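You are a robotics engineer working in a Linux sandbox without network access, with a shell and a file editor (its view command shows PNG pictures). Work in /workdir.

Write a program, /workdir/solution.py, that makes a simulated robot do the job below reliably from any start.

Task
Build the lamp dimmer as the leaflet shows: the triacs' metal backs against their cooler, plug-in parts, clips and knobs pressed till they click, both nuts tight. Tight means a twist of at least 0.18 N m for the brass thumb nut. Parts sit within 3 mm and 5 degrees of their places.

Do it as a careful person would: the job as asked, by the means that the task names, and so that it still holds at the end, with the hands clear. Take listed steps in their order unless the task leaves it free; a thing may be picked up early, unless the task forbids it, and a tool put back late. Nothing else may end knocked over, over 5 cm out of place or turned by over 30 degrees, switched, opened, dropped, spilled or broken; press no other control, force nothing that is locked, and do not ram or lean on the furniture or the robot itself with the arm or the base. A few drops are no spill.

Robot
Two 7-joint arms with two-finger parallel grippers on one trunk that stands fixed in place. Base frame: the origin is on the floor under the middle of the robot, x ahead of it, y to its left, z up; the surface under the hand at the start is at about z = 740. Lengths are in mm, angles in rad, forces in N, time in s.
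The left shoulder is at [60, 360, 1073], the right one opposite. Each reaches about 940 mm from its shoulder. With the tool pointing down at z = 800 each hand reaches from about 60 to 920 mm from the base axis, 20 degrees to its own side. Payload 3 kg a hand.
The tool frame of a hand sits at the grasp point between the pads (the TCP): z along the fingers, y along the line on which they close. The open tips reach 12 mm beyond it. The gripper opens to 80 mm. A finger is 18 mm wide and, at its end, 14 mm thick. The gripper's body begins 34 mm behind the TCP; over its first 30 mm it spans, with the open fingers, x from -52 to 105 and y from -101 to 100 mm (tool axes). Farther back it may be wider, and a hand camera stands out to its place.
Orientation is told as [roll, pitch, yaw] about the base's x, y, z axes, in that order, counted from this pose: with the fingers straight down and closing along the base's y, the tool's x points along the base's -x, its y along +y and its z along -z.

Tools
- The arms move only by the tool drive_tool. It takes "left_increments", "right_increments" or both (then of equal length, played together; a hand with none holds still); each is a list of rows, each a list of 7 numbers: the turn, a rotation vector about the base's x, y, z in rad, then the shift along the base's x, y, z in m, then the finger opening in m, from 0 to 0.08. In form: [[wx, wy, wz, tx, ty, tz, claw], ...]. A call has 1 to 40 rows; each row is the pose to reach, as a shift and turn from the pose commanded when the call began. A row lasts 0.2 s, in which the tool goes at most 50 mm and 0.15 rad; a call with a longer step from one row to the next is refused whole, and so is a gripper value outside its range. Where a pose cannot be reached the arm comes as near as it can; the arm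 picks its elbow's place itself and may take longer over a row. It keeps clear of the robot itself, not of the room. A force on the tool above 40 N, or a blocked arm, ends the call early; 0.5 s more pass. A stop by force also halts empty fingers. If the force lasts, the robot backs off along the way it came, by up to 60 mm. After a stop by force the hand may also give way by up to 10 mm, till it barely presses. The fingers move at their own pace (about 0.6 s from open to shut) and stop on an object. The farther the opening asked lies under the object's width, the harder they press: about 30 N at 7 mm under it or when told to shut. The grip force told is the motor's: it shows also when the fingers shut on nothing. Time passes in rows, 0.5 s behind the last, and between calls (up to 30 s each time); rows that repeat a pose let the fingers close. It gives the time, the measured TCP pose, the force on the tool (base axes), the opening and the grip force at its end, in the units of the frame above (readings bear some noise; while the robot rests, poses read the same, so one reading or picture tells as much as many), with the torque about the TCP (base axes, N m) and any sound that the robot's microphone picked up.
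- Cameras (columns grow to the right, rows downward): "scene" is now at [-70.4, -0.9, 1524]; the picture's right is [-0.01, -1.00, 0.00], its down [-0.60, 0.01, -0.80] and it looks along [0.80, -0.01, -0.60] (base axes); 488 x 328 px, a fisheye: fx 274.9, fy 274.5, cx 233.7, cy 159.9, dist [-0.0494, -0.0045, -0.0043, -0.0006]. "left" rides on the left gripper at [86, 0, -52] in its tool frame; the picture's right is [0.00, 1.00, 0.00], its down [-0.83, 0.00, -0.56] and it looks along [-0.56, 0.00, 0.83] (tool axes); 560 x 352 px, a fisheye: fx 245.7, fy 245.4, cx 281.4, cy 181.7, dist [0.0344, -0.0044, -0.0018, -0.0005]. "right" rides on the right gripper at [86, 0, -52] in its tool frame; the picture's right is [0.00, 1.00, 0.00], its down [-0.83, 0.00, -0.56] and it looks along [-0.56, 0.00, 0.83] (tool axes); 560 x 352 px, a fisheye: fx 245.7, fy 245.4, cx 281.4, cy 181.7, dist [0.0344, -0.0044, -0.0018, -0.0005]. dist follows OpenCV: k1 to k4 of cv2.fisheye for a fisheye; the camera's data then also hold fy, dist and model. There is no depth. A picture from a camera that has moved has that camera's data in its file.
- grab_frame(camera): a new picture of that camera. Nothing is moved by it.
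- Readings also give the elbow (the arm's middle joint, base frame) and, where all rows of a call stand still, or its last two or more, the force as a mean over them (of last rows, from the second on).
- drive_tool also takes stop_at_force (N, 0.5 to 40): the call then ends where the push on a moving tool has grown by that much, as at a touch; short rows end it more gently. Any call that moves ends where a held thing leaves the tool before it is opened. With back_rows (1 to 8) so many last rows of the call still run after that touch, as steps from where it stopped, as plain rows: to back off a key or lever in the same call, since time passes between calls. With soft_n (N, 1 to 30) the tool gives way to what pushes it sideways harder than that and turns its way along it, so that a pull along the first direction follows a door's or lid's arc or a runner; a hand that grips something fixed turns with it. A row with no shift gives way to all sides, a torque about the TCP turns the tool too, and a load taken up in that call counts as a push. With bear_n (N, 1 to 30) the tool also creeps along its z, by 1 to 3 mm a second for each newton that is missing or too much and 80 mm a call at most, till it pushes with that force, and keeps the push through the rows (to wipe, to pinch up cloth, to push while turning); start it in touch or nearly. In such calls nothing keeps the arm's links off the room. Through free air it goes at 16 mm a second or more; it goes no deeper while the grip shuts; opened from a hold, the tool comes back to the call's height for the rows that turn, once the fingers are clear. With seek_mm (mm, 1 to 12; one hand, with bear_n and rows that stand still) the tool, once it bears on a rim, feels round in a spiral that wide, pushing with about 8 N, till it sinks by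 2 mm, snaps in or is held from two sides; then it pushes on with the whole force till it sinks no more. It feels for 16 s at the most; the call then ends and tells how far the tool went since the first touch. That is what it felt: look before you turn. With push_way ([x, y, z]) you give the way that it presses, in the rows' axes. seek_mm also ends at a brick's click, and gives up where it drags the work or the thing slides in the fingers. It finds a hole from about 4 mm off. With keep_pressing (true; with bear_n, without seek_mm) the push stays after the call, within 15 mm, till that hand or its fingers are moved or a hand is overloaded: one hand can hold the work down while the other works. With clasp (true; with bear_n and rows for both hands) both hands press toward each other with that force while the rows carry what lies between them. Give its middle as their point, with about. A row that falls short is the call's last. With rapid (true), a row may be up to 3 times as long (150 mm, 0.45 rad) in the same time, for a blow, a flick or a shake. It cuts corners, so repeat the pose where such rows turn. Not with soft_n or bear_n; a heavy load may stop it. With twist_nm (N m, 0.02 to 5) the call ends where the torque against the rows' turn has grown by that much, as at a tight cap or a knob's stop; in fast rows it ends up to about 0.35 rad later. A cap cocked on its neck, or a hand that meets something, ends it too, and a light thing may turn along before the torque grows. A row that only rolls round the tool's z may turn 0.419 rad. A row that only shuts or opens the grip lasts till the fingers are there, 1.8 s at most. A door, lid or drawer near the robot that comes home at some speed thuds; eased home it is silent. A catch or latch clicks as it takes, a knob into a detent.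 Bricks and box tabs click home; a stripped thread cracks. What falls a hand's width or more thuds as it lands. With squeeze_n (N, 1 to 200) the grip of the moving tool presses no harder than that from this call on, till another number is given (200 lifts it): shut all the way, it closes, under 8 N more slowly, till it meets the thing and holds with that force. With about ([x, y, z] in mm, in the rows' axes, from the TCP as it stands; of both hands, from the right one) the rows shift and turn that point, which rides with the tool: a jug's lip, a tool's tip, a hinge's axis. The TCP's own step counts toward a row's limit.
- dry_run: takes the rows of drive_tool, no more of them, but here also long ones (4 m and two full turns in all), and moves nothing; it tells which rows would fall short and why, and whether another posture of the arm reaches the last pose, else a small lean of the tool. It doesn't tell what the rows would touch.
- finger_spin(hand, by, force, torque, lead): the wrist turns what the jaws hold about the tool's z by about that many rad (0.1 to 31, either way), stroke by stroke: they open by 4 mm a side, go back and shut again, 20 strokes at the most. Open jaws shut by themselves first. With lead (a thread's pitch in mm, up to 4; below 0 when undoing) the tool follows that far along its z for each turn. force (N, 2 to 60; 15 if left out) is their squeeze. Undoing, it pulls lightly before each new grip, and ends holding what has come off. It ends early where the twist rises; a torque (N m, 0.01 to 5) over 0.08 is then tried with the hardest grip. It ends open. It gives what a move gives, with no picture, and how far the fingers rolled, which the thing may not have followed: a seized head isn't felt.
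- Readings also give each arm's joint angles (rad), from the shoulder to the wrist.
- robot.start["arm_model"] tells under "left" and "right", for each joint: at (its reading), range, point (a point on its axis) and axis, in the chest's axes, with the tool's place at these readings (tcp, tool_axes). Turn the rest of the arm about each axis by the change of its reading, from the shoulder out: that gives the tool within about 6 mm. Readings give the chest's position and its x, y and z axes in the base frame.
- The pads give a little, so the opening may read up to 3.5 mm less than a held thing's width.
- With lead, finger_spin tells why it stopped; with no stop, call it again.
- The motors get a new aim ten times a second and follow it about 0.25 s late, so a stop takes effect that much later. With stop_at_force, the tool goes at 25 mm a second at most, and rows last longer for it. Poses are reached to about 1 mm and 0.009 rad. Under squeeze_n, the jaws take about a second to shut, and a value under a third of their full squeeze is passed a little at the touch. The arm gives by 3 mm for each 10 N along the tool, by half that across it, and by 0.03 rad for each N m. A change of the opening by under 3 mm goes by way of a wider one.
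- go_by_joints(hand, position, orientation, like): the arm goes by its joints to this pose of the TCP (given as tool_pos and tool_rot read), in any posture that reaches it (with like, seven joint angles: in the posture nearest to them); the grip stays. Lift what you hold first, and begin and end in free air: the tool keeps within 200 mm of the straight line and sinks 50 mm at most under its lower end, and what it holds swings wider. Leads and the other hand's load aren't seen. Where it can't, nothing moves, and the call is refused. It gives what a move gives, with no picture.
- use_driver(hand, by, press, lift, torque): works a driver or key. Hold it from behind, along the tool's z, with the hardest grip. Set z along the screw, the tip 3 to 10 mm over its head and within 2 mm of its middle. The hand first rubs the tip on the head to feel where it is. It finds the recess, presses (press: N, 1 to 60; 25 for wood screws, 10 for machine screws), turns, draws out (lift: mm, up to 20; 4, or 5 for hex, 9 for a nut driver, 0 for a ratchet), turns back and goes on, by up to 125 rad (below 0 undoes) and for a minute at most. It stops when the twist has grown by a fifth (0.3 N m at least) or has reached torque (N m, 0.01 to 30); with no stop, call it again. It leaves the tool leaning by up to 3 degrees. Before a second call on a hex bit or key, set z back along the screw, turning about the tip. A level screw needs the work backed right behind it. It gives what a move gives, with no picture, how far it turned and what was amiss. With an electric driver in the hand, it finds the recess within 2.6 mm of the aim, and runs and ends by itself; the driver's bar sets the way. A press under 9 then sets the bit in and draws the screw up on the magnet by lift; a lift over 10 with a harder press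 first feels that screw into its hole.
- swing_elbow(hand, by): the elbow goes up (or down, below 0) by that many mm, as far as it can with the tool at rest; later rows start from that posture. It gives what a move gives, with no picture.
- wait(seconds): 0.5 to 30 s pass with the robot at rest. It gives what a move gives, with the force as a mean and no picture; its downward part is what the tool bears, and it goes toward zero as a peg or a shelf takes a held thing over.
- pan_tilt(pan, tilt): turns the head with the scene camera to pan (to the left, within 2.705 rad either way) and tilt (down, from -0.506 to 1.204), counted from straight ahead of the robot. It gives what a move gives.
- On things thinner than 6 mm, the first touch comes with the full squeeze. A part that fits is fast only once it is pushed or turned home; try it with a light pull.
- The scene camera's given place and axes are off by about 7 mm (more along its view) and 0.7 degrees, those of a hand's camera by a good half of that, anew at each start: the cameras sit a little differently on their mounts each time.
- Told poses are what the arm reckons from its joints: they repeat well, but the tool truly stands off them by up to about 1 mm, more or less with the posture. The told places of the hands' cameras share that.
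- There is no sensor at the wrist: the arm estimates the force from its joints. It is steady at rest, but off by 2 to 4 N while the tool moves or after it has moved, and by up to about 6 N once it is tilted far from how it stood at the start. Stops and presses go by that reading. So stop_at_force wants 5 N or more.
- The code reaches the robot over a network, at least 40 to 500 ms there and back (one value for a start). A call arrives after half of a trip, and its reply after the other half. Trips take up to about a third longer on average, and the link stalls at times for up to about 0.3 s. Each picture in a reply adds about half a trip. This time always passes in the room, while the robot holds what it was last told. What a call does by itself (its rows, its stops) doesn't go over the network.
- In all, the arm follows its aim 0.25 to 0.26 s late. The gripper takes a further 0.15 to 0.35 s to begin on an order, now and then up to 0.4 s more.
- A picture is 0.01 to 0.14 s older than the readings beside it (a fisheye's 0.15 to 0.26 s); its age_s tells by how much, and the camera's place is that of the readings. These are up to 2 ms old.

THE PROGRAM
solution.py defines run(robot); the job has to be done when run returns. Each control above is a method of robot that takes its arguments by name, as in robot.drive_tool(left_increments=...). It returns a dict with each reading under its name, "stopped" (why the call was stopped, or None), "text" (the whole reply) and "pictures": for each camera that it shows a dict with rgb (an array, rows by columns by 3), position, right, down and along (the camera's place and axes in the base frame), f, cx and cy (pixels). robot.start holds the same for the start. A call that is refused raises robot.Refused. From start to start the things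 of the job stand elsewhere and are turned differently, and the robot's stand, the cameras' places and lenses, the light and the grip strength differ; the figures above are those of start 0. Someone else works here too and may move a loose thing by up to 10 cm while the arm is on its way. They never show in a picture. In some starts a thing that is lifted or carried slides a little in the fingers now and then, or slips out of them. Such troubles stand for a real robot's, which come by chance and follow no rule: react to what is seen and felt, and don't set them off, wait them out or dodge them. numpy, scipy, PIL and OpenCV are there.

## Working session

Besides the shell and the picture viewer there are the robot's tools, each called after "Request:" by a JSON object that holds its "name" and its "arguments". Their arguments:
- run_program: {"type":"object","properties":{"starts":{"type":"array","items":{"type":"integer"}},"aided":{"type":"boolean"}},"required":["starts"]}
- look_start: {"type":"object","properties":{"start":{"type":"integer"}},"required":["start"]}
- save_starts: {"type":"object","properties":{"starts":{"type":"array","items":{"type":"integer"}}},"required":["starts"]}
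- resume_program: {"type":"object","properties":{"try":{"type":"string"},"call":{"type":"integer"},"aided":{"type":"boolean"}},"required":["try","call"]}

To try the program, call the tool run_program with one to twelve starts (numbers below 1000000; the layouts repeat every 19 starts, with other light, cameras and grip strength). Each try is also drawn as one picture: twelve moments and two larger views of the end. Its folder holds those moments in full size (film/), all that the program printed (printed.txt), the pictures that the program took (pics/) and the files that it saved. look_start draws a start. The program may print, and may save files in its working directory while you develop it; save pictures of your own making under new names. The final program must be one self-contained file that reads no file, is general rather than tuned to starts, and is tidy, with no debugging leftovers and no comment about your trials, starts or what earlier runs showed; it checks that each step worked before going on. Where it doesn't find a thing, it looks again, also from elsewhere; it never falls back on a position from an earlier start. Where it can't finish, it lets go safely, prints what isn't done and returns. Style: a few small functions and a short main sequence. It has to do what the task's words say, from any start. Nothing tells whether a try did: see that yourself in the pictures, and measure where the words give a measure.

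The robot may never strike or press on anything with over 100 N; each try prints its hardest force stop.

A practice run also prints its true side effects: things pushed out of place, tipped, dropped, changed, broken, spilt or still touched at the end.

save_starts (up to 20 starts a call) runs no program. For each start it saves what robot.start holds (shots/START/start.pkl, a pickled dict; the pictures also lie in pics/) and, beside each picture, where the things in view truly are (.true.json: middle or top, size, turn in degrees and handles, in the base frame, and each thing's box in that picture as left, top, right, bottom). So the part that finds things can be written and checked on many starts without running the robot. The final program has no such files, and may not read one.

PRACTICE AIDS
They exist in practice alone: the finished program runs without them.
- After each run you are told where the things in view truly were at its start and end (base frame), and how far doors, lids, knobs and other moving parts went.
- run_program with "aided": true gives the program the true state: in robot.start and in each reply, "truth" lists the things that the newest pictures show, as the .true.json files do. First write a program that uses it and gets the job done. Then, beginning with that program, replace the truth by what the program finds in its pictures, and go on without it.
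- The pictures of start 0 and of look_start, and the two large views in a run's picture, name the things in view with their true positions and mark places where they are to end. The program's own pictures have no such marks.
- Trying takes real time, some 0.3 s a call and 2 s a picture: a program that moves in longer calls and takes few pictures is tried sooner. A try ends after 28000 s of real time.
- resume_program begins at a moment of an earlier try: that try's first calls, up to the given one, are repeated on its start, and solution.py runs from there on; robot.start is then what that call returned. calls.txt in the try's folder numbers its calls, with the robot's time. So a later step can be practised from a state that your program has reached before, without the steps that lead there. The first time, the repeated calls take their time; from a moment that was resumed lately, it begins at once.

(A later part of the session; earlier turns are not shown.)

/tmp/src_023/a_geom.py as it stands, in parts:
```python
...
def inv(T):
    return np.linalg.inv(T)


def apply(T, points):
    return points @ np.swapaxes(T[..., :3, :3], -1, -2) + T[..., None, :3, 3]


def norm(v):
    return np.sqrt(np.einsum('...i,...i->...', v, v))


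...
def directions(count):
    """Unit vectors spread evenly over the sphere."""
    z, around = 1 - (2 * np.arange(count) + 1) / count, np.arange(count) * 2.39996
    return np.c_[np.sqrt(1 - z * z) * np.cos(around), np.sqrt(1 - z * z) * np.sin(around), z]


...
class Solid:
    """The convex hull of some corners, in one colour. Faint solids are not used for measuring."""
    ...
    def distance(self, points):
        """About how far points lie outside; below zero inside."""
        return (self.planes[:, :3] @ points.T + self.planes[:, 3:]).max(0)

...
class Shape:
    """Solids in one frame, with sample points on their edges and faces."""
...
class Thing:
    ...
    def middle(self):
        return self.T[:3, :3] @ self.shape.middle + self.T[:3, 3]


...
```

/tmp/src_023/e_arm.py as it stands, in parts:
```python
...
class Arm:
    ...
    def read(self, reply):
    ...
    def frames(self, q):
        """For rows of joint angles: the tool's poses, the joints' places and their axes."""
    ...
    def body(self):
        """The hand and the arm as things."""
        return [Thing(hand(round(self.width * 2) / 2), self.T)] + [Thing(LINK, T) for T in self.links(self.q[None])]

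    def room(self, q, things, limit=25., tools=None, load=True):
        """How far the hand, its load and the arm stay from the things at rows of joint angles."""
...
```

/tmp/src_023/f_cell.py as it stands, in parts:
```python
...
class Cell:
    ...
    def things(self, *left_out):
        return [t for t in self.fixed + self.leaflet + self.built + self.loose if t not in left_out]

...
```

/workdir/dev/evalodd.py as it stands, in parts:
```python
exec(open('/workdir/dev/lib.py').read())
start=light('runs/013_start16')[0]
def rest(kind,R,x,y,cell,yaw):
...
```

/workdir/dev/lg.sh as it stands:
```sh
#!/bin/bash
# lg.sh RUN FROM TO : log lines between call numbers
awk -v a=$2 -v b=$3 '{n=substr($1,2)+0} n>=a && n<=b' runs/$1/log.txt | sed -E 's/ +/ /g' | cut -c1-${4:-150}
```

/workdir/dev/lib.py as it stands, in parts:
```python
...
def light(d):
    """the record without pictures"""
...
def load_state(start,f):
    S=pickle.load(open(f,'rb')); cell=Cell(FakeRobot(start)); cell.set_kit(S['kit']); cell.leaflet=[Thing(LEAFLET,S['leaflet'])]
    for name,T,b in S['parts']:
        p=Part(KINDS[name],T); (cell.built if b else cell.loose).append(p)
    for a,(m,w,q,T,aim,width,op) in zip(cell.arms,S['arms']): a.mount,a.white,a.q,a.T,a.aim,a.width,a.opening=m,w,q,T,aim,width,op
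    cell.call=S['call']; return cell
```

```bash
cd /workdir; cat dev/lib.py; cat dev/hooks.py; cat dev/ed.py; cat dev/build.py; ls runs | tail -30
```

```text
import sys,os,glob,json,pickle,time
os.chdir('/workdir'); sys.path.insert(0,'/workdir/dev')
import util
from util import save,sheet
from PIL import Image
for _f in sorted(glob.glob('/workdir/src/*.py')): exec(compile(open(_f).read(),_f,'exec'),globals())
np.set_printoptions(precision=2,suppress=True,linewidth=170)
def oldviews(d):
    import ba
    P=ba.loadrun(d); cal=pickle.load(open(d+'/cal.pkl','rb')) if os.path.exists(d+'/cal.pkl') else None
    V=[]
    for p in P:
        q=ba.fix(p,cal[p['cam']]) if cal else p
        v=View(p,pose(q['position'],util.camR(q)),[Thing(hand(round(p["w"]*2)/2),pose(p["tp"],p["tR"]))],(150,150,140)); v.name=p['name']; v.cam=p['cam']; v.tool=pose(p['tp'],p['tR']); v.w=p['w']
        v.told=pose(p['position'],util.camR(p))
        V.append(v)
    return V
def draw(view,things,others=(),s=3,crop=None,gamma=.7,res=False):
    im=(255*np.clip(view.rgb*.6,0,1)**gamma).astype(np.uint8)
    im=cv2.resize(im,None,fx=s,fy=s,interpolation=cv2.INTER_CUBIC)
    for t in things:
        pt,px,n,c=outline(view,t,[o for o in list(things)+list(others) if o is not t]+view.hands,3000)
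        for p in px: cv2.circle(im,tuple(np.round(((p+.5)*s-.5)*16).astype(int)),10,(255,0,255),-1,cv2.LINE_AA,4)
    if crop is not None:
        if isinstance(crop,(int,float)):
            c=view.project(things[0].middle); crop=(c[0]-crop,c[1]-crop,c[0]+crop,c[1]+crop)
        x0,y0,x1,y1=[int(a*s) for a in crop]; im=np.pad(im,((900,900),(900,900),(0,0)))[y0+900:y1+900,x0+900:x1+900]
    return im
def show(T): 
    return '%s rpy %s'%(T[:3,3].round(2),Rotation.from_matrix(T[:3,:3]).as_euler('xyz',degrees=True).round(2))
def fit_dims(build,p,frames,views,others,reaches=(5,4,3,3,2,2,2),spread=2.,spacing=1.5,extra=None):
    """build(**p) -> solids; frames: one pose per view (or one for all); fits all entries of p"""
    p=dict(p); keys=list(p)
    if isinstance(frames,np.ndarray) and frames.ndim==2: frames=[frames]*len(views)
    for r in reaches:
        S=build(**p); sh=[Shape([s],spacing) for s in S]; idx=[i for i,s in enumerate(S) if not s.faint]
        D=[]
        for k in keys:
            S2=build(**{**p,k:p[k]+.05}); d=[]
            for a,b in zip(S,S2):
                A=np.eye(4); A[:3]=np.linalg.lstsq(np.c_[a.corners,np.ones(len(a.corners))],b.corners,rcond=None)[0].T; d.append((A-np.eye(4))/.05)
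            D.append(d)
        D=np.array(D); whole=Shape(S)
        def sights(step):
            A=np.eye(4)+np.tensordot(step,D,1)
            return [(v,v.T,Thing(sh[i],F@A[i]),[Thing(whole,F)]+others+v.hands) for v,F in zip(views,frames) for i in idx]
        st,e=adjust(sights,np.ones(len(keys))*spread,(r,))
        for k,s in zip(keys,st): p[k]+=s
    print({k:round(float(v),2) for k,v in p.items()},'ev %.2f n %d'%(e.mean(),len(e)))
    return p
class _A: pass
def unpack(d):
    v=View(dict(rgb=d['rgb'],f=d['focal'][0],fy=d['focal'][1],cx=d['centre'][0],cy=d['centre'][1],dist=d['bend'][:-1][::-1]),d['T'],[Thing(LINK if isinstance(w,str) else hand(round(w*2)/2),T) for w,T in d['hands']],d['white'])
    v.tool=d['tool']; v.side=d['side']; return v
def collected(d):
    D=pickle.load(open(d+'/views.pkl','rb')); D['survey']=[unpack(v) for v in D['survey']]; D['close']=[(t,[unpack(v) for v in s]) for t,s in D['close']]
    D['fixed']=[Thing(s,D['kit']) for s in (KIT,TABLE,WALL,*HOLDERS)]; return D
NAMES={'dimmer board':'board','dimmer cover':'cover','triac cooler':'cooler','power triac':'triac','spring clip':'clip','ring choke':'choke','plug-in fuse':'fuse','mains capacitor':'capacitor','brass thumb nut':'nut','dimmer knob':'knob'}
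RUNS=['runs/009_start2']+['runs/010_start%d'%s for s in (0,3,7,9,12,16,20,32)]
def tilt_yaw(T): return np.degrees(np.arccos(np.clip(T[2,2],-1,1))),np.degrees(np.arctan2(T[1,0],T[0,0]))

def stream(f):
    f=open(f,'rb')
    while True:
        try: yield pickle.load(f)
        except (EOFError,pickle.UnpicklingError): return
def unmeta(m):
    k,T=m
    return Part(KINDS[k],T) if isinstance(k,str) else Thing([KIT,TABLE,WALL,LEAFLET,LINK,*HOLDERS][k],T) if isinstance(k,int) else Thing(hand(round(k*2)/2),T)
def cases(d,want=lambda c:True):
    rec=open(d+'/record.bin','rb')
    for c in stream(d+'/cases.bin'):
        c['kind']=c['part'] and c['part'][0]
        if not want(c): continue
        V=[]
        for m in c['views']:
            rec.seek(m['at']); v=View(pickle.load(rec)[2]['pictures'][m['side']],m['T'],[unmeta(h) for h in m['hands']],m['white']); v.tool=m['tool']; v.side=m['side']; V.append(v)
        c['views']=V; c['things']=[unmeta(t) for t in c['things']]; c['part']=c['part'] and unmeta(c['part']); c['kit']=c['things'][0].T
        yield c
def terr(p,truth):
    c=[t for t in truth or [] if NAMES.get(t['name'])==p.kind.name]
    if not c: return np.full(3,np.nan),np.nan
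    t=min(c,key=lambda t:norm(p.middle-t['centre'])); return np.array(t['centre'])-p.middle,tilt_yaw(p.T)[0]-t['tilt']
class FakeRobot:
    class Refused(Exception): pass
    def __init__(s,start): s.start=start
def light(d):
    """the record without pictures"""
    f=d+'/light.pkl'
    if not os.path.exists(f):
        L=stream(d+'/record.bin'); start=next(L); out=[]
        for name,kw,r in L:
            if not isinstance(r,str): r.pop('pictures',None)
            out.append((name,kw,r))
        pickle.dump((start,out),open(f,'wb'))
    return pickle.load(open(f,'rb'))
def load_state(start,f):
    S=pickle.load(open(f,'rb')); cell=Cell(FakeRobot(start)); cell.set_kit(S['kit']); cell.leaflet=[Thing(LEAFLET,S['leaflet'])]
    for name,T,b in S['parts']:
        p=Part(KINDS[name],T); (cell.built if b else cell.loose).append(p)
    for a,(m,w,q,T,aim,width,op) in zip(cell.arms,S['arms']): a.mount,a.white,a.q,a.T,a.aim,a.width,a.opening=m,w,q,T,aim,width,op
    cell.call=S['call']; return cell


_log = open('log.txt', 'w')
def say(*a):
    print('[%d]' % len(_calls), *a, file=_log, flush=True)
def _truth(part):
    names = dict(board='dimmer board', cover='dimmer cover', cooler='triac cooler', triac='power triac', clip='spring clip', choke='ring choke', fuse='plug-in fuse', capacitor='mains capacitor', nut='brass thumb nut', knob='dimmer knob')
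    r = _calls[-1][2] if _calls and not isinstance(_calls[-1][2], str) else {}
    c = [t for t in r.get('truth') or [] if t['name'] == names[part.kind.name]]
    if not c: return ''
    t = min(c, key=lambda t: norm(part.middle - t['centre']))
    return ' true %s tilt %d/%d' % ((np.array(t['centre']) - part.middle).round(1).tolist(), t['tilt'], round(np.degrees(np.arccos(np.clip(part.T[2, 2], -1, 1)))))
def _hook():
    import sys, os, pickle
    g = globals(); count = [0]
    def overlay(view, things, others, size=240):
        p = things[0]; c = view.project(p.middle); r = float(min(170, p.shape.radius * 1.7 * 245 / norm(view.eye - p.middle)))
        k = size / 2 / r; M = np.array([[k, 0, size / 2 - k * c[0]], [0, k, size / 2 - k * c[1]]])
        im = (255 * np.clip(cv2.warpAffine(view.rgb, M, (size, size), flags=cv2.INTER_CUBIC) * .7, 0, 1) ** .7).astype(np.uint8)
        for t, col in zip(things, [(255, 0, 255), (0, 255, 255), (255, 255, 0)]):
            for q in outline(view, t, [o for o in list(things) + list(others) if o is not t] + view.hands, 300)[1]:
                cv2.circle(im, tuple(np.round((M @ np.r_[q, 1]) * 16).astype(int)), 7, col, -1, cv2.LINE_AA, 4)
        return im
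    def snap(name, part, views, things):
        from PIL import Image
        os.makedirs('ov', exist_ok=True); count[0] += 1
        extra = [t for t in things if t.shape is BOARD and norm(t.middle - part.middle) < 130]
        ims = [overlay(v, [part] + extra, things) for v in views[-3:]]
        txt = '%d %s %s %.1f/%.2f' % (count[0], name, part.kind.name[:5], part.colour_fit, part.edge_fit)
        cv2.putText(ims[0], txt, (3, 14), 0, .45, (255, 255, 0))
        Image.fromarray(np.hstack(ims)).save('ov/%03d_%s_%s.png' % (count[0], name, part.kind.name)); return txt
    cases = open('cases.bin', 'wb')
    shapes = {id(s): k for k, s in enumerate([KIT, TABLE, WALL, LEAFLET, LINK, *HOLDERS])}
    def meta(t):
        return (t.kind.name if isinstance(t, Part) else shapes[id(t.shape)] if id(t.shape) in shapes else float(np.ptp([s.corners[:, 1].mean() for s in t.shape.solids[:8:4]]) - 9.2), t.T.copy())
    def case(what, caller, part, views, things, args, result):
        pickle.dump(dict(n=count[0], what=what, caller=caller, part=part and meta(part), things=[meta(t) for t in things], args=args, result=result,
                         truth=_calls[-1][2].get('truth'), views=[dict(at=v.at, T=v.T, white=v.arm.white, side=v.arm.side, tool=v.tool, hands=[meta(t) for t in v.hands]) for v in views]), cases); cases.flush()
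    look0 = Arm.look
    def look(self, hands):
        v = look0(self, hands); v.at = _calls[-1][1]; return v
    Arm.look = look
    def wrap(name):
        def deco(f):
            old = g[name]
            g[name] = lambda *a, **k: f(old, sys._getframe(1).f_code.co_name, *a, **k)
        return deco
    @wrap('track')
    def _(old, caller, part, views, things, *a, **k):
        r = old(part, views, things, *a, **k)
        say('   %s moved %.1f mm %.1f deg%s' % (snap(caller, r, views, things), norm(r.middle - part.middle), apart(r.T, part.T)[1], _truth(r)))
        case('track', caller, part, views, things, a, r.T); return r
    @wrap('discover')
    def _(old, caller, guess, views, things, prior):
        r = old(guess, views, things, prior)
        if caller != 'spot': say('   %s %s%s' % (snap('study', r[0], views, things), [round(p.score) for p in r], _truth(r[0]))); case('study', caller, guess, views, things, (), r[0].T)
        return r
    @wrap('plan')
    def _(old, caller, cell, part, places):
        o = old(cell, part, places)
        if not o: say('  NO PLAN'); return o
        a, b = o
        say('  plan %.1f+%.1f %s w%d/%d tilt %.0f %s' % (a.cost, b.cost, a.arm.side, a.width, a.opening, tilt(a.tool), a.G[:3, 3].round()) + (' -> %s w%d' % (b.arm.side, b.width) if b.arm is not a.arm else '') + ' place tilt %.0f %s' % (tilt(b.tool), b.G[:3, 3].round()))
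        return o
    @wrap('survey')
    def _(old, caller, cell, *a):
        old(cell, *a); case('survey', caller, None, a[0], cell.fixed + cell.leaflet + cell.built, (), [meta(p) for p in cell.loose]); say('SURVEY', ' '.join('%s(%d,%d)' % (p.kind.name[:4], *apply(inv(cell.kit), p.middle[None])[0, :2]) for p in cell.loose))
    @wrap('build_in')
    def _(old, caller, cell, kind):
        say(kind.name.upper(), '[', 't=%d' % next((c[2]['time'] for c in _calls[::-1] if not isinstance(c[2], str) and 'time' in c[2]), 0), ']')
        pickle.dump(dict(call=len(_calls), kit=cell.kit, leaflet=cell.leaflet[0].T, parts=[(p.kind.name, p.T, p in cell.built) for p in cell.built + cell.loose],
                         arms=[(a.mount, a.white, a.q, a.T, a.aim, a.width, a.opening) for a in cell.arms]), open('state_%02d.pkl' % len(cell.built), 'wb'))
        old(cell, kind)
    @wrap('seat_part')
    def _(old, caller, cell, part, views, seat):
        g['_seat'] = seat; old(cell, part, views, seat)
    @wrap('remedies')
    def _(old, caller, cell, part, views):
        r = old(cell, part, views)
        say('  remedies', ' '.join('%.1f:%s' % (c[0], c[2].kind.name if c[1] is set_aside else (inv(cell.kit)[:3, :3] @ c[5][:3, 3])[:2].round().astype(int).tolist()) for c in sorted(r, key=lambda c: c[0])[:6])); return r
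    @wrap('shove')
    def _(old, caller, cell, part, arm, tool, step):
        m = part.middle; old(cell, part, arm, tool, step)
        say('  shove', arm.side, (inv(cell.kit)[:3, :3] @ step[:3, 3]).round(), 'h %.1f tilt %d went %.0f' % ((tool @ shift(z=12.1))[2, 3] - cell.kit[2, 3], tilt(tool), norm(part.middle - m)))
    @wrap('push')
    def _(old, caller, arm, depth, force):
        z = arm.T[2, 3]; r = old(arm, depth, force)
        say('    push %d N went %.1f of %.1f' % (force, z - arm.T[2, 3], depth), 'off %s' % (arm.held.T - _seat)[:3, 3].round(1) if arm.held else '', 'F', arm.force.round(), 'w', arm.width, 'stop' if arm.reply['stopped'] else '', arm.reply.get('heard', '')); return r
    @wrap('height_in_seat')
    def _(old, caller, part, seat):
        r = old(part, seat)
        if caller in ('put_in', 'insert'): say('  misfit', (part.T - seat)[:3, 3].round(1), apart(part.T @ part.kind.same, seat)[1].min().round(1), r)
        return r
    @wrap('insert')
    def _(old, caller, cell, arm, eyes, seat):
        if len(eyes) < 2: say('  NO WATCHER')
        return old(cell, arm, eyes, seat)
    swing0 = Arm.swing
    def swing(self, q, T=None, splits=3):
        n = len(_calls)
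        try: return swing0(self, q, T, splits)
        finally:
            if splits == 3 and len(_calls) > n + 1: say('    refused', self.side, ' '.join('x' if c[1] is None else c[0][0] for c in _calls[n:]), 'dq %.2f' % np.abs(self.q - q).max())
    Arm.swing = swing
    @wrap('grasp')
    def _(old, caller, cell, part, grip, *a):
        try: old(cell, part, grip, *a)
        finally: say('  grasp w %.1f of %d F %s g %.0f' % (grip.arm.width, grip.width, grip.arm.force.round(), grip.arm.squeeze))
    for name in 'square_up shake_off put_down press_home tighten clear_hands hand_over'.split():
        @wrap(name)
        def _(old, caller, *a, name=name):
            say('  --', name); return old(*a)
    move0 = Arm.move
    def move(self, *a, **k):
        r = move0(self, *a, **k)
        if 'bear_n' in k: say('    bear', k, 'off %s' % (self.held.T - _seat)[:3, 3].round(1) if self.held else '', self.force.round(), r['text'].split('head pan')[1].splitlines()[1:])
        return r
    Arm.move = move
    read0 = Arm.read
    def read(self, reply):
        r = read0(self, reply)
        if _calls and _calls[-1][0] == 'finger_spin': say('    spin', (self.T - _seat)[:3, 3].round(1), 'tilt %.1f' % tilt(self.T), self.width, r[self.side + '_wrist_torque'], r['stopped'], r['text'].split('head pan')[1].splitlines()[1:])
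        elif r.get('heard') and r['heard'] != 'snap': say('    HEARD', r['heard'])
        return r
    Arm.read = read
    def init(self, *a):
        Exception.__init__(self, *a); say('TROUBLE', *a)
    Trouble.__init__ = init
_hook()
run = recorded(run)
import os; os.chdir('/workdir')
def sub(f,a,b):
    f='src/'+f+'.py' if '/' not in f else f
    s=open(f).read(); assert s.count(a)==1,(f,a,s.count(a)); open(f,'w').write(s.replace(a,b))
def between(f,a,b,new):
    f='src/'+f+'.py' if '/' not in f else f
    s=open(f).read(); i=s.index(a); j=s.index(b,i) if b else len(s); open(f,'w').write(s[:i]+new+s[j:])
import sys,glob,os
os.chdir('/workdir')
s=''.join(open(f).read() for f in sorted(glob.glob('src/*.py')))
if len(sys.argv)>1: s+=open('dev/record.py').read()+''.join(open('dev/'+f+'.py').read() for f in sys.argv[1:])
open('solution.py','w').write(s); compile(s,'solution.py','exec'); print(len(s.splitlines()),'lines')
017_start19
017_start22
017_start25
017_start26
017_start28
017_start31
017_start53
018_start23
018_start24
018_start27
018_start35
018_start44
018_start45
018_start58
018_start70
019_start58
020_start35
021_start29
021_start36
021_start38
021_start40
022_start38
023_start41
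023_start42
023_start43
023_start47
023_start49
023_start50
023_start52
023_start56
```

```bash
cd /workdir; export OMP_NUM_THREADS=1 OPENBLAS_NUM_THREADS=1; sed -n '/^def gaps/,/^def /p' src/a_geom.py; head -30 src/a_geom.py; cat > /tmp/t1.py <<'E'
exec(open('/workdir/dev/lib.py').read())
start,calls=light('runs/023_start41')
cell=load_state(start,'runs/023_start41/state_09.pkl')
a=cell.arms[0]
T,P,A=a.frames(a.q[None])
print(P[0]); print(A[0]); print(apply(inv(T[0]),P[0]))
print(np.diff(P[0],axis=0), norm(np.diff(P[0],axis=0)))
for k in range(548,557):
    n,kw,r=calls[k]
    print(k,n,{x:y for x,y in kw.items() if 'incre' not in x}, r if isinstance(r,str) else (r.get('stopped'), [l for l in r['text'].splitlines() if 'leant' in l]))
E
python3 /tmp/t1.py; grep -h -A4 -- '-- press_home' runs/01[6-9]*/log.txt runs/02*/log.txt | grep push | head -60
```

```text
def gaps(shape, poses, things, limit=8.):
    """How far the shape stays from the things at each of its poses, up to a limit; below zero it cuts in."""
    gap = np.full(len(poses), float(limit))
    corners = apply(poses, shape.corners)
    low, high = corners.min((0, 1)) - limit, corners.max((0, 1)) + limit
    things = [t for t in things if norm(t.middle - np.clip(t.middle, low, high)) < t.shape.radius]
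    wire = np.vstack([apply(t.T, t.shape.wire) for t in things] + [np.zeros((0, 3))]).astype(np.float32)
    back = inv(poses)
    for solid in shape.solids if len(wire) else []:
        span = apply(poses, solid.corners)
        lows, highs = span.min(1) - limit, span.max(1) + limit
        near = wire[((wire > lows.min(0)) & (wire < highs.max(0))).all(1)]
        if len(near):
            rows = np.flatnonzero(((highs > near.min(0)) & (lows < near.max(0))).all(1))
            rows = rows[cKDTree((lows + highs)[rows]).indices] if len(rows) > 16 else rows
            for chunk in np.split(rows, range(16, len(rows), 16)) if len(rows) else []:
                points = near[((near > lows[chunk].min(0)) & (near < highs[chunk].max(0))).all(1)]
                planes = (solid.planes @ back[chunk]).astype(np.float32)
                outside = (planes[..., :3] @ points.T + planes[..., 3:]).max(1)
                gap[chunk] = np.minimum(gap[chunk], outside.min(1, initial=limit))
    owner = np.repeat(np.arange(len(poses)), len(shape.corners))
    for thing in things:
        points = apply(inv(thing.T), corners.reshape(-1, 3))
        near = np.flatnonzero(((points > thing.shape.corners.min(0) - limit)
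                               & (points < thing.shape.corners.max(0) + limit)).all(1))
        for solid in thing.shape.solids if len(near) else []:
            np.minimum.at(gap, owner[near], solid.distance(points[near]))
    return gap
"""Builds the lamp dimmer of the leaflet with two arms.

Every part is known as a few coloured convex solids. Parts are found by their colours and measured by
their edges in the pictures of the hand cameras. Grips are chosen for clearance and reach, and a part
that lies on its side is passed from hand to hand. Lengths are in mm, poses are 4 x 4 matrices.
"""
import copy
import functools
import itertools
import warnings

import cv2
import numpy as np
from scipy.spatial import ConvexHull, cKDTree
from scipy.spatial.transform import Rotation

RANDOM = np.random.default_rng(0)
ATTEMPTS = 20


class Trouble(Exception):
    """A step did not work out."""


# ---------------------------------------------------------------- poses

def pose(place=(0, 0, 0), axes=np.eye(3)):
    T = np.eye(4)
    T[:3, :3], T[:3, 3] = axes, place
    return T
[[  59.9   360.   1073.2 ]
 [  59.9   360.   1073.2 ]
 [  38.17  381.96 1387.7 ]
 [  94.32  322.11 1395.79]
 [ 264.16  142.41 1090.61]
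 [ 264.16  142.41 1090.61]
 [ 308.41  165.96  961.47]]
[[ 0.    0.   -1.  ]
 [ 0.71  0.7   0.  ]
 [ 0.07 -0.07 -1.  ]
 [ 0.73  0.68  0.  ]
 [-0.31  0.33  0.89]
 [-0.95 -0.01 -0.33]
 [-0.29  0.49  0.82]]
[[ 175.22 -118.23 -359.24]
 [ 175.22 -118.23 -359.24]
 [  19.61 -124.82 -634.2 ]
 [ -50.45 -105.93 -595.04]
 [ -72.71  -49.5  -206.98]
 [ -72.71  -49.5  -206.98]
 [   0.02    0.07 -100.  ]]
[[   0.      0.      0.  ]
 [ -21.73   21.96  314.5 ]
 [  56.14  -59.84    8.09]
 [ 169.84 -179.71 -305.17]
 [   0.      0.      0.  ]
 [  44.25   23.55 -129.15]] [  0.   316.01  82.45 392.77   0.   138.53]
548 drive_tool {} (None, [])
549 grab_frame {'camera': 'left'} (None, [])
550 grab_frame {'camera': 'right'} (None, [])
551 go_by_joints {'hand': 'right', 'position': [230.24621047785405, 40.89239916605624, 940.9770736830817], 'orientation': [0.13398809013225, -0.5346340506018064, 0.527924401316169], 'like': [1.6368788323039318, 0.041039688257955, -0.11939771059046987, 2.5376582736065485, 1.9247274122015916, -0.37596, -1.0719069251913829]} (None, [])
552 go_by_joints {'hand': 'right', 'position': [310.8944459691737, -353.2005553169096, 1091.9198709800228], 'orientation': [7.194712011660005e-05, -0.004760425434532145, 6.983742301289328e-05], 'like': [0.006601554402889227, -1.0393684960465253, 0.01687743967586707, 2.83687, 0.01499763140524084, 1.339351984611954, 0.01174091310507465]} ('stopped (right hand): the arm was blocked; the commanded pose is now the measured one', ['the right forearm leant on something, up to 74 N'])
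553 drive_tool {} (None, [])
554 go_by_joints {'hand': 'left', 'position': [430.0, 350.0, 1030.0], 'orientation': [0.0, 0.0, 0.0], 'like': [0.021972980235294787, -0.501106629875683, 0.004880401682895547, 2.683390971445345, 0.0030134901111375702, 0.9596530056325692, 0.024300282844766114]} (None, [])
555 drive_tool {} (None, [])
556 go_by_joints {'hand': 'right', 'position': [430.0, -350.0, 1030.0], 'orientation': [0.0, 0.0, 0.0], 'like': [0.022345552306549835, -0.5011023591630874, 0.0049388264934955425, 2.683542172556395, 0.0019363681766385746, 0.9594217834606565, 0.026854450570640707]} (None, [])
[492]     push 15 N went 9.2 of 16.0  F [-2.  0. 12.] w 0.0  
[493]     push 28 N went 0.2 of 12.0  F [-8.  5. 30.] w 0.0  
[197]     push 15 N went 10.6 of 16.0  F [-4. -5. 13.] w 0.0  
[198]     push 28 N went 1.5 of 12.0  F [ -5. -10.  30.] w 0.0  
[562]     push 15 N went 10.8 of 16.0  F [-3.  2. 11.] w 0.0  
[563]     push 28 N went 0.4 of 12.0  F [-9.  6. 32.] w 0.0  
[520]     push 15 N went 11.8 of 16.0  F [ 0. -2.  0.] w 0.0 stop snap
[377]     push 15 N went 10.7 of 16.0  F [-2. -2. 10.] w 0.0  snap
[387]     push 15 N went 11.4 of 16.0  F [-4.  2.  9.] w 0.0  
[388]     push 28 N went 0.3 of 12.0  F [-12.   6.  29.] w 0.0  
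[9]     push 15 N went 10.6 of 16.0  F [-4. -1.  9.] w 0.0  
[10]     push 28 N went 0.1 of 12.0  F [-10.  -4.  26.] w 0.0  
[20]     push 15 N went 11.0 of 16.0  F [-4.  1. 10.] w 0.0  
[21]     push 28 N went 0.3 of 12.0  F [-15.   6.  30.] w 0.0  
[185]     push 15 N went 10.7 of 16.0  F [-4. -1.  9.] w 0.0  
[186]     push 28 N went 0.2 of 12.0  F [-11.  -5.  28.] w 0.0  
[196]     push 15 N went 11.5 of 16.0  F [-4.  3. 10.] w 0.0  
[197]     push 28 N went -0.1 of 12.0  F [-15.   9.  30.] w 0.0  
[208]     push 15 N went 10.9 of 16.0  F [-5. -1. 10.] w 0.0  
[209]     push 28 N went 0.1 of 12.0  F [-13.  -4.  30.] w 0.0  
[614]     push 15 N went 11.9 of 16.0  F [-5.  4. 13.] w 0.0  
[615]     push 28 N went 0.0 of 12.0  F [1. 0. 5.] w 14.3 stop 
[625]     push 15 N went 10.7 of 16.0  F [-1. -2. 10.] w 0.0  
[626]     push 28 N went 0.2 of 12.0  F [-8. -6. 33.] w 0.0  
[636]     push 15 N went 10.1 of 16.0  F [-5.  2. 13.] w 0.3  
[637]     push 28 N went 0.1 of 12.0  F [-2.  0.  5.] w 0.3 stop 
[646]     push 15 N went 10.9 of 16.0  F [-2.  4. 11.] w 0.3  
[647]     push 28 N went 0.4 of 12.0  F [-3.  3.  5.] w 0.8 stop 
[666]     push 15 N went 11.2 of 16.0  F [-3.  2. 13.] w 0.3  
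[667]     push 28 N went 0.2 of 12.0  F [-1.  3.  6.] w 0.3 stop 
[304]     push 15 N went 11.1 of 16.0  F [-1. -0.  6.] w 0.0  snap
[314]     push 15 N went 10.6 of 16.0  F [-3.  1. 10.] w 0.0  
[315]     push 28 N went 0.2 of 12.0  F [-12.   5.  33.] w 0.0  
```

```bash
cd /workdir; export OMP_NUM_THREADS=1 OPENBLAS_NUM_THREADS=1; cat > /tmp/t1.py <<'E'
exec(open('/workdir/dev/lib.py').read())
start,calls=light('runs/023_start41')
cell=load_state(start,'runs/023_start41/state_09.pkl')
L,R=cell.arms
def feats(a,q):
    T,P,A=(x[0] for x in a.frames(q[None]))
    f={'elb':P[3],'elb+':P[3]+45*A[3],'elb-':P[3]-45*A[3],'up':(P[2]+P[0])/2,'up2':P[2],'j7':T[:3,3]-230*T[:3,2],'j7b':T[:3,3]-140*T[:3,2]}
    for s in (0,90,180,270,384): f['f%d'%s]=P[5]+s*A[4]
    for s in (0,90,180):
        f['b+%d'%s]=P[5]+s*A[4]+70*A[5]; f['b-%d'%s]=P[5]+s*A[4]-70*A[5]
    return f
def report(ql,qr):
    fl,fr=feats(L,ql),feats(R,qr)
    d=sorted((norm(a-b).round(),k,j) for k,a in fl.items() for j,b in fr.items())
    print(d[:5])
for k in (551,552):
    r=calls[k][2]; L.read(r); R.read(r); print(k,L.q,R.q,L.T[:3,3],R.T[:3,3]); report(L.q,R.q)
    print({k:v.round() for k,v in feats(R,R.q).items()})
q0=np.array(calls[551][2]['right_joint angles']); q1=np.array(calls[552][1]['like'])
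for t in np.linspace(0,1,11): report(L.q,q0+(q1-q0)*t)
print(calls[552][2]['text'])
import glob
for d in sorted(glob.glob('runs/0[12]*')):
    if os.path.exists(d+'/light.pkl') or os.path.exists(d+'/record.bin') and d>'runs/013':
        try: s,c=light(d)
        except Exception as e: print(d,e); continue
        for k,(n,kw,r) in enumerate(c):
            if not isinstance(r,str) and 'leant' in r.get('text',''): print(d,k,n,[l for l in r['text'].splitlines() if 'leant' in l])
E
python3 /tmp/t1.py
```

```text
551 [ 0.54  0.42  0.05  2.06 -0.28  0.8  -0.77] [ 1.62  0.04 -0.11  2.53  1.94 -0.38 -1.09] [544.7  67.9 858.1] [230.3  40.8 941.2]
[(np.float64(235.0), 'b-90', 'j7b'), (np.float64(244.0), 'b-180', 'b+0'), (np.float64(244.0), 'b-180', 'j7b'), (np.float64(252.0), 'b-180', 'j7'), (np.float64(259.0), 'b-0', 'j7b')]
{'elb': array([  64., -264., 1385.]), 'elb+': array([  19., -262., 1385.]), 'elb-': array([ 109., -267., 1386.]), 'up': array([  60., -353., 1231.]), 'up2': array([  59., -347., 1389.]), 'j7': array([ 146.,  -44., 1138.]), 'j7b': array([ 179.,  -11., 1061.]), 'f0': array([  80.,   11., 1106.]), 'f90': array([  84.,   60., 1031.]), 'f180': array([ 87., 108., 955.]), 'f270': array([ 90., 157., 879.]), 'f384': array([ 94., 218., 783.]), 'b+0': array([ 109.,   65., 1142.]), 'b-0': array([  52.,  -42., 1071.]), 'b+90': array([ 112.,  113., 1066.]), 'b-90': array([ 55.,   6., 995.]), 'b+180': array([115., 162., 990.]), 'b-180': array([ 58.,  55., 920.])}
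552 [ 0.54  0.42  0.05  2.06 -0.28  0.8  -0.77] [ 0.62 -0.64  0.01  2.74  0.97  0.82 -0.62] [544.9  67.5 858. ] [ 342.   -63.6 1104.9]
[(np.float64(44.0), 'j7', 'f384'), (np.float64(87.0), 'j7b', 'f384'), (np.float64(113.0), 'b-0', 'f384'), (np.float64(114.0), 'f0', 'f384'), (np.float64(126.0), 'b-0', 'f270')]
{'elb': array([ -40., -431., 1376.]), 'elb+': array([ -67., -395., 1376.]), 'elb-': array([ -14., -467., 1376.]), 'up': array([ -17., -415., 1200.]), 'up2': array([ -94., -470., 1326.]), 'j7': array([ 351., -226., 1268.]), 'j7b': array([ 348., -162., 1204.]), 'f0': array([ 263., -212., 1254.]), 'f90': array([ 326., -167., 1209.]), 'f180': array([ 389., -121., 1164.]), 'f270': array([ 452.,  -76., 1119.]), 'f384': array([ 532.,  -18., 1061.]), 'b+0': array([ 263., -163., 1304.]), 'b-0': array([ 262., -262., 1205.]), 'b+90': array([ 326., -118., 1259.]), 'b-90': array([ 326., -216., 1159.]), 'b+180': array([ 389.,  -72., 1214.]), 'b-180': array([ 389., -171., 1114.])}
[(np.float64(235.0), 'b-90', 'j7b'), (np.float64(244.0), 'b-180', 'b+0'), (np.float64(244.0), 'b-180', 'j7b'), (np.float64(252.0), 'b-180', 'j7'), (np.float64(259.0), 'b-0', 'j7b')]
[(np.float64(182.0), 'b-90', 'j7b'), (np.float64(196.0), 'b-180', 'b+0'), (np.float64(197.0), 'b-180', 'j7b'), (np.float64(201.0), 'b-180', 'b+90'), (np.float64(209.0), 'b-0', 'j7b')]
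[(np.float64(143.0), 'b-180', 'b+90'), (np.float64(147.0), 'b-90', 'j7b'), (np.float64(168.0), 'b-180', 'j7b'), (np.float64(169.0), 'b-180', 'b+0'), (np.float64(169.0), 'b-180', 'b+180')]
[(np.float64(103.0), 'b-90', 'b+180'), (np.float64(106.0), 'b-180', 'b+180'), (np.float64(112.0), 'b-180', 'b+90'), (np.float64(133.0), 'b-90', 'f180'), (np.float64(141.0), 'b-90', 'b+90')]
[(np.float64(63.0), 'b-90', 'b+180'), (np.float64(69.0), 'b-0', 'f270'), (np.float64(80.0), 'b-180', 'b+180'), (np.float64(96.0), 'b-90', 'f270'), (np.float64(101.0), 'b-90', 'f180')]
[(np.float64(49.0), 'b-0', 'f270'), (np.float64(65.0), 'f0', 'f384'), (np.float64(66.0), 'j7b', 'f384'), (np.float64(75.0), 'b-0', 'f384'), (np.float64(92.0), 'b-90', 'b+180')]
[(np.float64(41.0), 'j7', 'f384'), (np.float64(81.0), 'j7b', 'f384'), (np.float64(113.0), 'f0', 'f384'), (np.float64(116.0), 'b-0', 'f384'), (np.float64(123.0), 'b-0', 'f270')]
[(np.float64(117.0), 'j7', 'f384'), (np.float64(170.0), 'j7b', 'f384'), (np.float64(183.0), 'j7', 'f270'), (np.float64(196.0), 'b-0', 'f384'), (np.float64(202.0), 'f0', 'f384')]
[(np.float64(211.0), 'j7', 'f384'), (np.float64(255.0), 'j7', 'f270'), (np.float64(265.0), 'j7b', 'f384'), (np.float64(266.0), 'b-90', 'b+180'), (np.float64(277.0), 'b-0', 'b+180')]
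[(np.float64(304.0), 'j7', 'f384'), (np.float64(320.0), 'b-90', 'b+180'), (np.float64(327.0), 'b-0', 'b+180'), (np.float64(330.0), 'j7', 'b+180'), (np.float64(331.0), 'j7', 'f270')]
[(np.float64(370.0), 'b-90', 'b+180'), (np.float64(374.0), 'b-0', 'b+180'), (np.float64(377.0), 'j7', 'b+180'), (np.float64(387.0), 'b-90', 'b+90'), (np.float64(388.0), 'b-180', 'b+180')]
time: 979.9
left_tool_pos: [544.9, 67.5, 858.0]
left_tool_rot: [0.0, 0.22, -1.566]
left_ft_force: [-1.7, 0.8, 0.5]
left_wrist_torque: [-0.05, -0.1, -0.13]
left_width: 18.9
left_grip_force: 0.0
left_joint angles: [0.536, 0.424, 0.047, 2.059, -0.284, 0.801, -0.773]
left_elbow: [235.1, 252.0, 1327.1]
right_tool_pos: [342.0, -63.6, 1104.9]
right_tool_rot: [0.7, -0.4, 0.494]
right_ft_force: [2.6, 0.8, -0.1]
right_wrist_torque: [0.06, 0.21, 0.03]
right_width: 79.7
right_grip_force: 0.0
right_joint angles: [0.621, -0.641, 0.007, 2.738, 0.967, 0.82, -0.625]
right_elbow: [-40.1, -431.0, 1375.9]
the right forearm leant on something, up to 74 N
chest position: [0.1, -0.2, 1073.2]
chest axes: [[1.0, 0.0, -0.0002], [0.0, 1.0, 0.0002], [0.0002, -0.0002, 1.0]]
head pan, tilt: [0.234, 0.75]
stops so far: 1
stopped (right hand): the arm was blocked; the commanded pose is now the measured one
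runs/023_start41 552 go_by_joints ['the right forearm leant on something, up to 74 N']
runs/023_start41 735 drive_tool ['the right forearm leant on something, up to 45 N']
```

```bash
cd /workdir; export OMP_NUM_THREADS=1 OPENBLAS_NUM_THREADS=1; cat > /tmp/t1.py <<'E'
exec(open('/workdir/dev/lib.py').read())
start,calls=light('runs/023_start41')
cell=load_state(start,'runs/023_start41/state_09.pkl')
L,R=cell.arms
for a in L,R:
    T,P,A=(x[0] for x in a.frames(np.array([[0,0,0,1.57,0,1.57,0.]]))); print(a.side); print(np.c_[P,A])
def feats(a,q):
    T,P,A=(x[0] for x in a.frames(q[None])); u=A[4]*np.sign(A[4]@(P[3]-P[5]))
    f={'elb':P[3],'elb+':P[3]+45*A[3],'elb-':P[3]-45*A[3],'up':(P[2]+P[0])/2,'up2':P[2],'j7':T[:3,3]-230*T[:3,2],'j7b':T[:3,3]-140*T[:3,2],'palm+':T[:3,3]-70*T[:3,2]+80*T[:3,1],'palm-':T[:3,3]-70*T[:3,2]-80*T[:3,1],'cam':T[:3,3]-70*T[:3,2]+90*T[:3,0]}
    for s in (0,90,180,270,384): f['f%d'%s]=P[5]+s*u
    for s in (0,90,180):
        f['b+%d'%s]=P[5]+s*u+70*A[5]; f['b-%d'%s]=P[5]+s*u-70*A[5]
    return f
def report(ql,qr):
    fl,fr=feats(L,ql),feats(R,qr)
    d=sorted((int(norm(a-b)),k,j) for k,a in fl.items() for j,b in fr.items())
    print(d[:5])
for k in (551,552):
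    r=calls[k][2]; L.read(r); R.read(r); print(k,L.q,R.q,L.T[:3,3],R.T[:3,3]); report(L.q,R.q)
q0=np.array(calls[551][2]['right_joint angles']); q1=np.array(calls[552][1]['like'])
for t in np.linspace(0,1,11): print(t.round(1),R.room((q0+(q1-q0)*t)[None],L.body(),90).round(),feats(R,q0+(q1-q0)*t)['f0'].round(),end=' '); report(L.q,q0+(q1-q0)*t)
for k in (733,734,735,736):
    n,kw,r=calls[k]; L.read(r); R.read(r); print(k,n,[x for x in kw],L.q,R.q,L.T[:3,3],R.T[:3,3],r['stopped'],R.room(R.q[None],L.body(),90)); report(L.q,R.q)
    print({k:v.round().tolist() for k,v in feats(R,R.q).items() if k[0]=='f'})
E
python3 /tmp/t1.py; dev/lg.sh 023_start41 715 745
```

```text
left
[[  59.9   360.   1073.2     0.      0.     -1.  ]
 [  59.9   360.   1073.2    -0.      1.      0.  ]
 [  59.93  359.99 1389.21   -0.      0.     -1.  ]
 [ 142.39  359.98 1389.23   -0.      1.      0.  ]
 [ 526.35  359.99 1471.95   -1.      0.     -0.  ]
 [ 526.35  359.99 1471.95    0.      1.     -0.  ]
 [ 614.53  360.03 1365.11   -0.     -0.      1.  ]]
right
[[  59.9  -360.   1073.2     0.      0.      1.  ]
 [  59.9  -360.   1073.2     0.      1.      0.  ]
 [  59.87 -360.02 1389.23    0.     -0.      1.  ]
 [ 142.37 -360.04 1389.2     0.      1.     -0.  ]
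 [ 526.31 -360.03 1472.06    1.     -0.      0.  ]
 [ 526.31 -360.03 1472.06    0.      1.     -0.  ]
 [ 614.48 -359.99 1365.17    0.     -0.     -1.  ]]
551 [ 0.54  0.42  0.05  2.06 -0.28  0.8  -0.77] [ 1.62  0.04 -0.11  2.53  1.94 -0.38 -1.09] [544.7  67.9 858.1] [230.3  40.8 941.2]
[(215, 'b-0', 'palm-'), (231, 'b-90', 'palm-'), (234, 'b-90', 'j7b'), (244, 'b-180', 'b+0'), (244, 'b-180', 'j7b')]
552 [ 0.54  0.42  0.05  2.06 -0.28  0.8  -0.77] [ 0.62 -0.64  0.01  2.74  0.97  0.82 -0.62] [544.9  67.5 858. ] [ 342.   -63.6 1104.9]
[(172, 'b-180', 'palm+'), (175, 'b-90', 'palm+'), (201, 'b-0', 'palm-'), (220, 'b-0', 'palm+'), (225, 'b-90', 'palm-')]
0.0 [90.] [  80.   11. 1106.] [(215, 'b-0', 'palm-'), (231, 'b-90', 'palm-'), (234, 'b-90', 'j7b'), (244, 'b-180', 'b+0'), (244, 'b-180', 'j7b')]
0.1 [67.] [ 133.   -9. 1137.] [(165, 'b-0', 'palm-'), (182, 'b-90', 'j7b'), (189, 'b-90', 'palm-'), (195, 'b-180', 'b+0'), (196, 'b-90', 'palm+')]
0.2 [30.] [ 180.  -39. 1165.] [(126, 'b-0', 'palm-'), (140, 'b-90', 'palm+'), (143, 'b-180', 'palm+'), (146, 'b-90', 'j7b'), (159, 'b-90', 'palm-')]
0.3 [22.] [ 218.  -76. 1192.] [(102, 'b-180', 'palm+'), (103, 'b-90', 'palm+'), (112, 'b-0', 'palm-'), (140, 'b-90', 'j7b'), (148, 'b-90', 'palm-')]
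0.4 [31.] [ 246. -119. 1215.] [(96, 'b-180', 'palm+'), (98, 'b-90', 'palm+'), (130, 'b-0', 'palm-'), (161, 'f180', 'palm+'), (162, 'b-0', 'palm+')]
0.5 [44.] [ 264. -165. 1236.] [(123, 'b-90', 'palm+'), (124, 'b-180', 'palm+'), (170, 'b-0', 'palm-'), (176, 'b-0', 'palm+'), (183, 'f90', 'palm+')]
0.6 [63.] [ 272. -211. 1254.] [(159, 'b-90', 'palm+'), (165, 'b-180', 'palm+'), (199, 'b-0', 'palm+'), (217, 'f90', 'palm+'), (221, 'f180', 'palm+')]
0.7 [82.] [ 271. -254. 1270.] [(199, 'b-90', 'palm+'), (210, 'b-180', 'palm+'), (226, 'b-0', 'palm+'), (256, 'f90', 'palm+'), (265, 'f180', 'palm+')]
0.8 [90.] [ 261. -294. 1282.] [(243, 'b-90', 'palm+'), (258, 'b-0', 'palm+'), (260, 'b-180', 'palm+'), (299, 'j7', 'palm+'), (300, 'f90', 'palm+')]
0.9 [90.] [ 244. -328. 1292.] [(292, 'b-90', 'palm+'), (297, 'b-0', 'palm+'), (314, 'b-180', 'palm+'), (334, 'j7', 'palm+'), (350, 'f90', 'palm+')]
1.0 [90.] [ 222. -354. 1299.] [(346, 'b-0', 'palm+'), (349, 'b-90', 'palm+'), (375, 'b-180', 'palm+'), (381, 'j7', 'palm+'), (405, 'f0', 'palm+')]
733 drive_tool ['right_increments'] [ 0.77  0.48  0.04  1.97  1.86  0.36 -3.12] [-0.18  0.76  0.09  2.13  1.49  1.8   1.11] [ 525.9 -115.8  891.6] [ 530.3 -181.1  865.2] None [41.08]
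[(191, 'palm+', 'cam'), (212, 'palm+', 'palm-'), (227, 'palm-', 'palm-'), (241, 'palm+', 'palm+'), (246, 'cam', 'palm+')]
{'f0': [512.0, -403.0, 895.0], 'f90': [489.0, -406.0, 982.0], 'f180': [466.0, -408.0, 1068.0], 'f270': [443.0, -411.0, 1155.0], 'f384': [414.0, -414.0, 1266.0]}
734 drive_tool ['right_increments'] [ 0.77  0.48  0.04  1.97  1.86  0.36 -3.12] [-0.18  0.76  0.09  2.13  1.49  1.8   1.11] [ 525.9 -115.8  891.6] [ 530.3 -181.2  865.2] None [41.08]
[(191, 'palm+', 'cam'), (212, 'palm+', 'palm-'), (227, 'palm-', 'palm-'), (241, 'palm+', 'palm+'), (246, 'cam', 'palm+')]
{'f0': [512.0, -403.0, 895.0], 'f90': [489.0, -406.0, 982.0], 'f180': [466.0, -408.0, 1068.0], 'f270': [443.0, -411.0, 1155.0], 'f384': [414.0, -414.0, 1266.0]}
735 drive_tool ['right_increments'] [ 0.77  0.48  0.04  1.97  1.86  0.36 -3.12] [-0.16  0.81 -0.04  2.07  1.43  1.91  1.1 ] [ 525.9 -115.9  891.6] [ 530.5 -230.2  852.9] stopped in row 4 (right hand): the arm was blocked (forearm on something outside); the commanded pose is now the measured one [89.5]
[(240, 'palm+', 'cam'), (258, 'palm+', 'palm-'), (276, 'palm-', 'palm-'), (281, 'palm+', 'palm+'), (295, 'cam', 'palm+')]
{'f0': [516.0, -453.0, 883.0], 'f90': [493.0, -446.0, 970.0], 'f180': [471.0, -438.0, 1057.0], 'f270': [448.0, -431.0, 1144.0], 'f384': [420.0, -422.0, 1254.0]}
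736 go_by_joints ['hand', 'position', 'orientation', 'like'] [ 0.77  0.48  0.04  1.97  1.86  0.36 -3.12] [ 0.02 -0.5   0.01  2.69  0.    0.96  0.02] [ 525.9 -115.8  891.6] [ 429.6 -351.  1029.6] None [90.]
[(232, 'b-0', 'palm+'), (252, 'f0', 'palm+'), (255, 'palm+', 'palm+'), (281, 'b-90', 'palm+'), (288, 'j7b', 'palm+')]
{'f0': [341.0, -352.0, 1237.0], 'f90': [268.0, -354.0, 1289.0], 'f180': [194.0, -355.0, 1340.0], 'f270': [120.0, -357.0, 1392.0], 'f384': [27.0, -359.0, 1457.0]}
[717] 124 grasp fuse 1.1/0.53 moved 1.9 mm 3.9 deg true [0.7, 0.2, -5.6] tilt 0/177
[719] 125 grasp fuse 2.9/0.36 moved 2.0 mm 3.5 deg true [1.2, 0.5, -6.1] tilt 0/174
[724] grasp w 23.5 of 24 F [-1. 4. 2.] g 21
[725] -- hand_over
[728] HEARD pop
[731] 126 in_hand fuse 2.2/0.18 moved 8.5 mm 22.1 deg true [0.3, -5.8, -4.5] tilt 36/112
[731] 127 in_hand fuse 2.1/0.27 moved 6.0 mm 49.2 deg true [2.8, -4.2, -5.7] tilt 36/127
[733] 128 grasp fuse 2.0/0.17 moved 2.0 mm 12.7 deg true [0.7, -7.3, -4.7] tilt 36/112
[733] TROUBLE the fuse is not where it was
[733] grasp w 17.8 of 10 F [3. 2. 3.] g 0
[733] -- clear_hands
[739] -- put_down
[743] push 6 N went 5.9 of 33.0 off [-91. -99. -6.6] F [-1. 2. 1.] w 23.2 stop 
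```

```bash
cd /workdir; export OMP_NUM_THREADS=1 OPENBLAS_NUM_THREADS=1; cat >> /tmp/t1.py <<'E'
print('----')
S=load_state(start,'runs/023_start41/'+sorted(f for f in os.listdir('runs/023_start41') if f.startswith('state'))[-1])
print([(p.kind.name,p.middle.round().tolist()) for p in cell.loose], cell.kit[:3,3])
L.read(calls[735][2]); R.read(calls[735][2])
pt=Shape([Solid(directions(20)*1.,'hand',faint=True)],40)
for k,v in feats(R,R.q).items():
    g=sorted((round(float(min(s.distance(apply(inv(t.T),v[None]))[0] for s in t.shape.solids))),getattr(getattr(t,'kind',0),'name','fixed%d'%i)) for i,t in enumerate(cell.things()))
    print(k,v.round(),g[:3])
E
python3 /tmp/t1.py | sed -n '/----/,$p'; ls runs/023_start41 runs/023_start41/film; grep -n "leant" -r runs/023_start41/*.txt | head
```

```text
----
[('cover', [643.0, 397.0, 794.0]), ('capacitor', [371.0, 109.0, 746.0]), ('nut', [394.0, -263.0, 747.0]), ('nut', [463.0, -326.0, 746.0]), ('capacitor', [431.0, 363.0, 757.0]), ('knob', [612.0, 217.0, 756.0]), ('knob', [503.0, 285.0, 756.0])] [554.8   64.74 747.35]
elb [ 341. -408. 1232.] [(137, 'fixed2'), (426, 'fixed0'), (428, 'cooler')]
elb+ [ 350. -364. 1231.] [(181, 'fixed2'), (395, 'fixed0'), (414, 'board')]
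elb- [ 333. -452. 1233.] [(93, 'fixed2'), (450, 'board'), (451, 'choke')]
up [ 173. -378. 1182.] [(167, 'fixed2'), (400, 'choke'), (404, 'board')]
up2 [ 286. -396. 1292.] [(150, 'fixed2'), (457, 'fixed0'), (461, 'board')]
j7 [ 539. -453.  795.] [(56, 'fixed1'), (93, 'fixed2'), (128, 'nut')]
j7b [ 536. -366.  818.] [(69, 'nut'), (70, 'fixed0'), (76, 'fixed6')]
palm+ [ 586. -281.  778.] [(21, 'fixed19'), (30, 'fixed0'), (39, 'fixed1')]
palm- [ 480. -315.  893.] [(121, 'nut'), (136, 'fixed19'), (136, 'fixed5')]
cam [ 601. -311.  894.] [(136, 'fixed19'), (136, 'fixed5'), (136, 'fixed6')]
f0 [ 516. -453.  883.] [(93, 'fixed2'), (138, 'fixed0'), (144, 'fixed1')]
f90 [ 493. -446.  970.] [(100, 'fixed2'), (208, 'nut'), (212, 'fixed19')]
f180 [ 471. -438. 1057.] [(107, 'fixed2'), (292, 'nut'), (294, 'fixed13')]
f270 [ 448. -431. 1144.] [(114, 'fixed2'), (381, 'fixed12'), (381, 'fixed13')]
f384 [ 420. -422. 1254.] [(123, 'fixed2'), (421, 'fixed0'), (449, 'cooler')]
b+0 [ 584. -455.  901.] [(90, 'fixed2'), (153, 'fixed0'), (161, 'fixed1')]
b-0 [ 448. -451.  865.] [(95, 'fixed2'), (126, 'fixed1'), (127, 'nut')]
b+90 [ 561. -448.  988.] [(98, 'fixed2'), (230, 'fixed19'), (230, 'fixed6')]
b-90 [ 426. -443.  952.] [(102, 'fixed2'), (195, 'fixed19'), (195, 'fixed6')]
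b+180 [ 538. -441. 1074.] [(105, 'fixed2'), (296, 'nut'), (312, 'fixed13')]
b-180 [ 403. -436. 1039.] [(109, 'fixed2'), (282, 'fixed19'), (282, 'fixed5')]
runs/023_start41:
calls.txt
cases.bin
film
film.png
light.pkl
log.txt
ov
pics
printed.txt
record.bin
solution.py
state_00.pkl
state_01.pkl
state_02.pkl
state_03.pkl
state_04.pkl
state_05.pkl
state_06.pkl
state_07.pkl
state_08.pkl
state_09.pkl

runs/023_start41/film:
00_0s.png
01_107s.png
02_178s.png
03_345s.png
04_658s.png
05_909s.png
06_1251s.png
07_1543s.png
08_2107s.png
09_2874s.png
10_3195s.png
11_3695s.png
```

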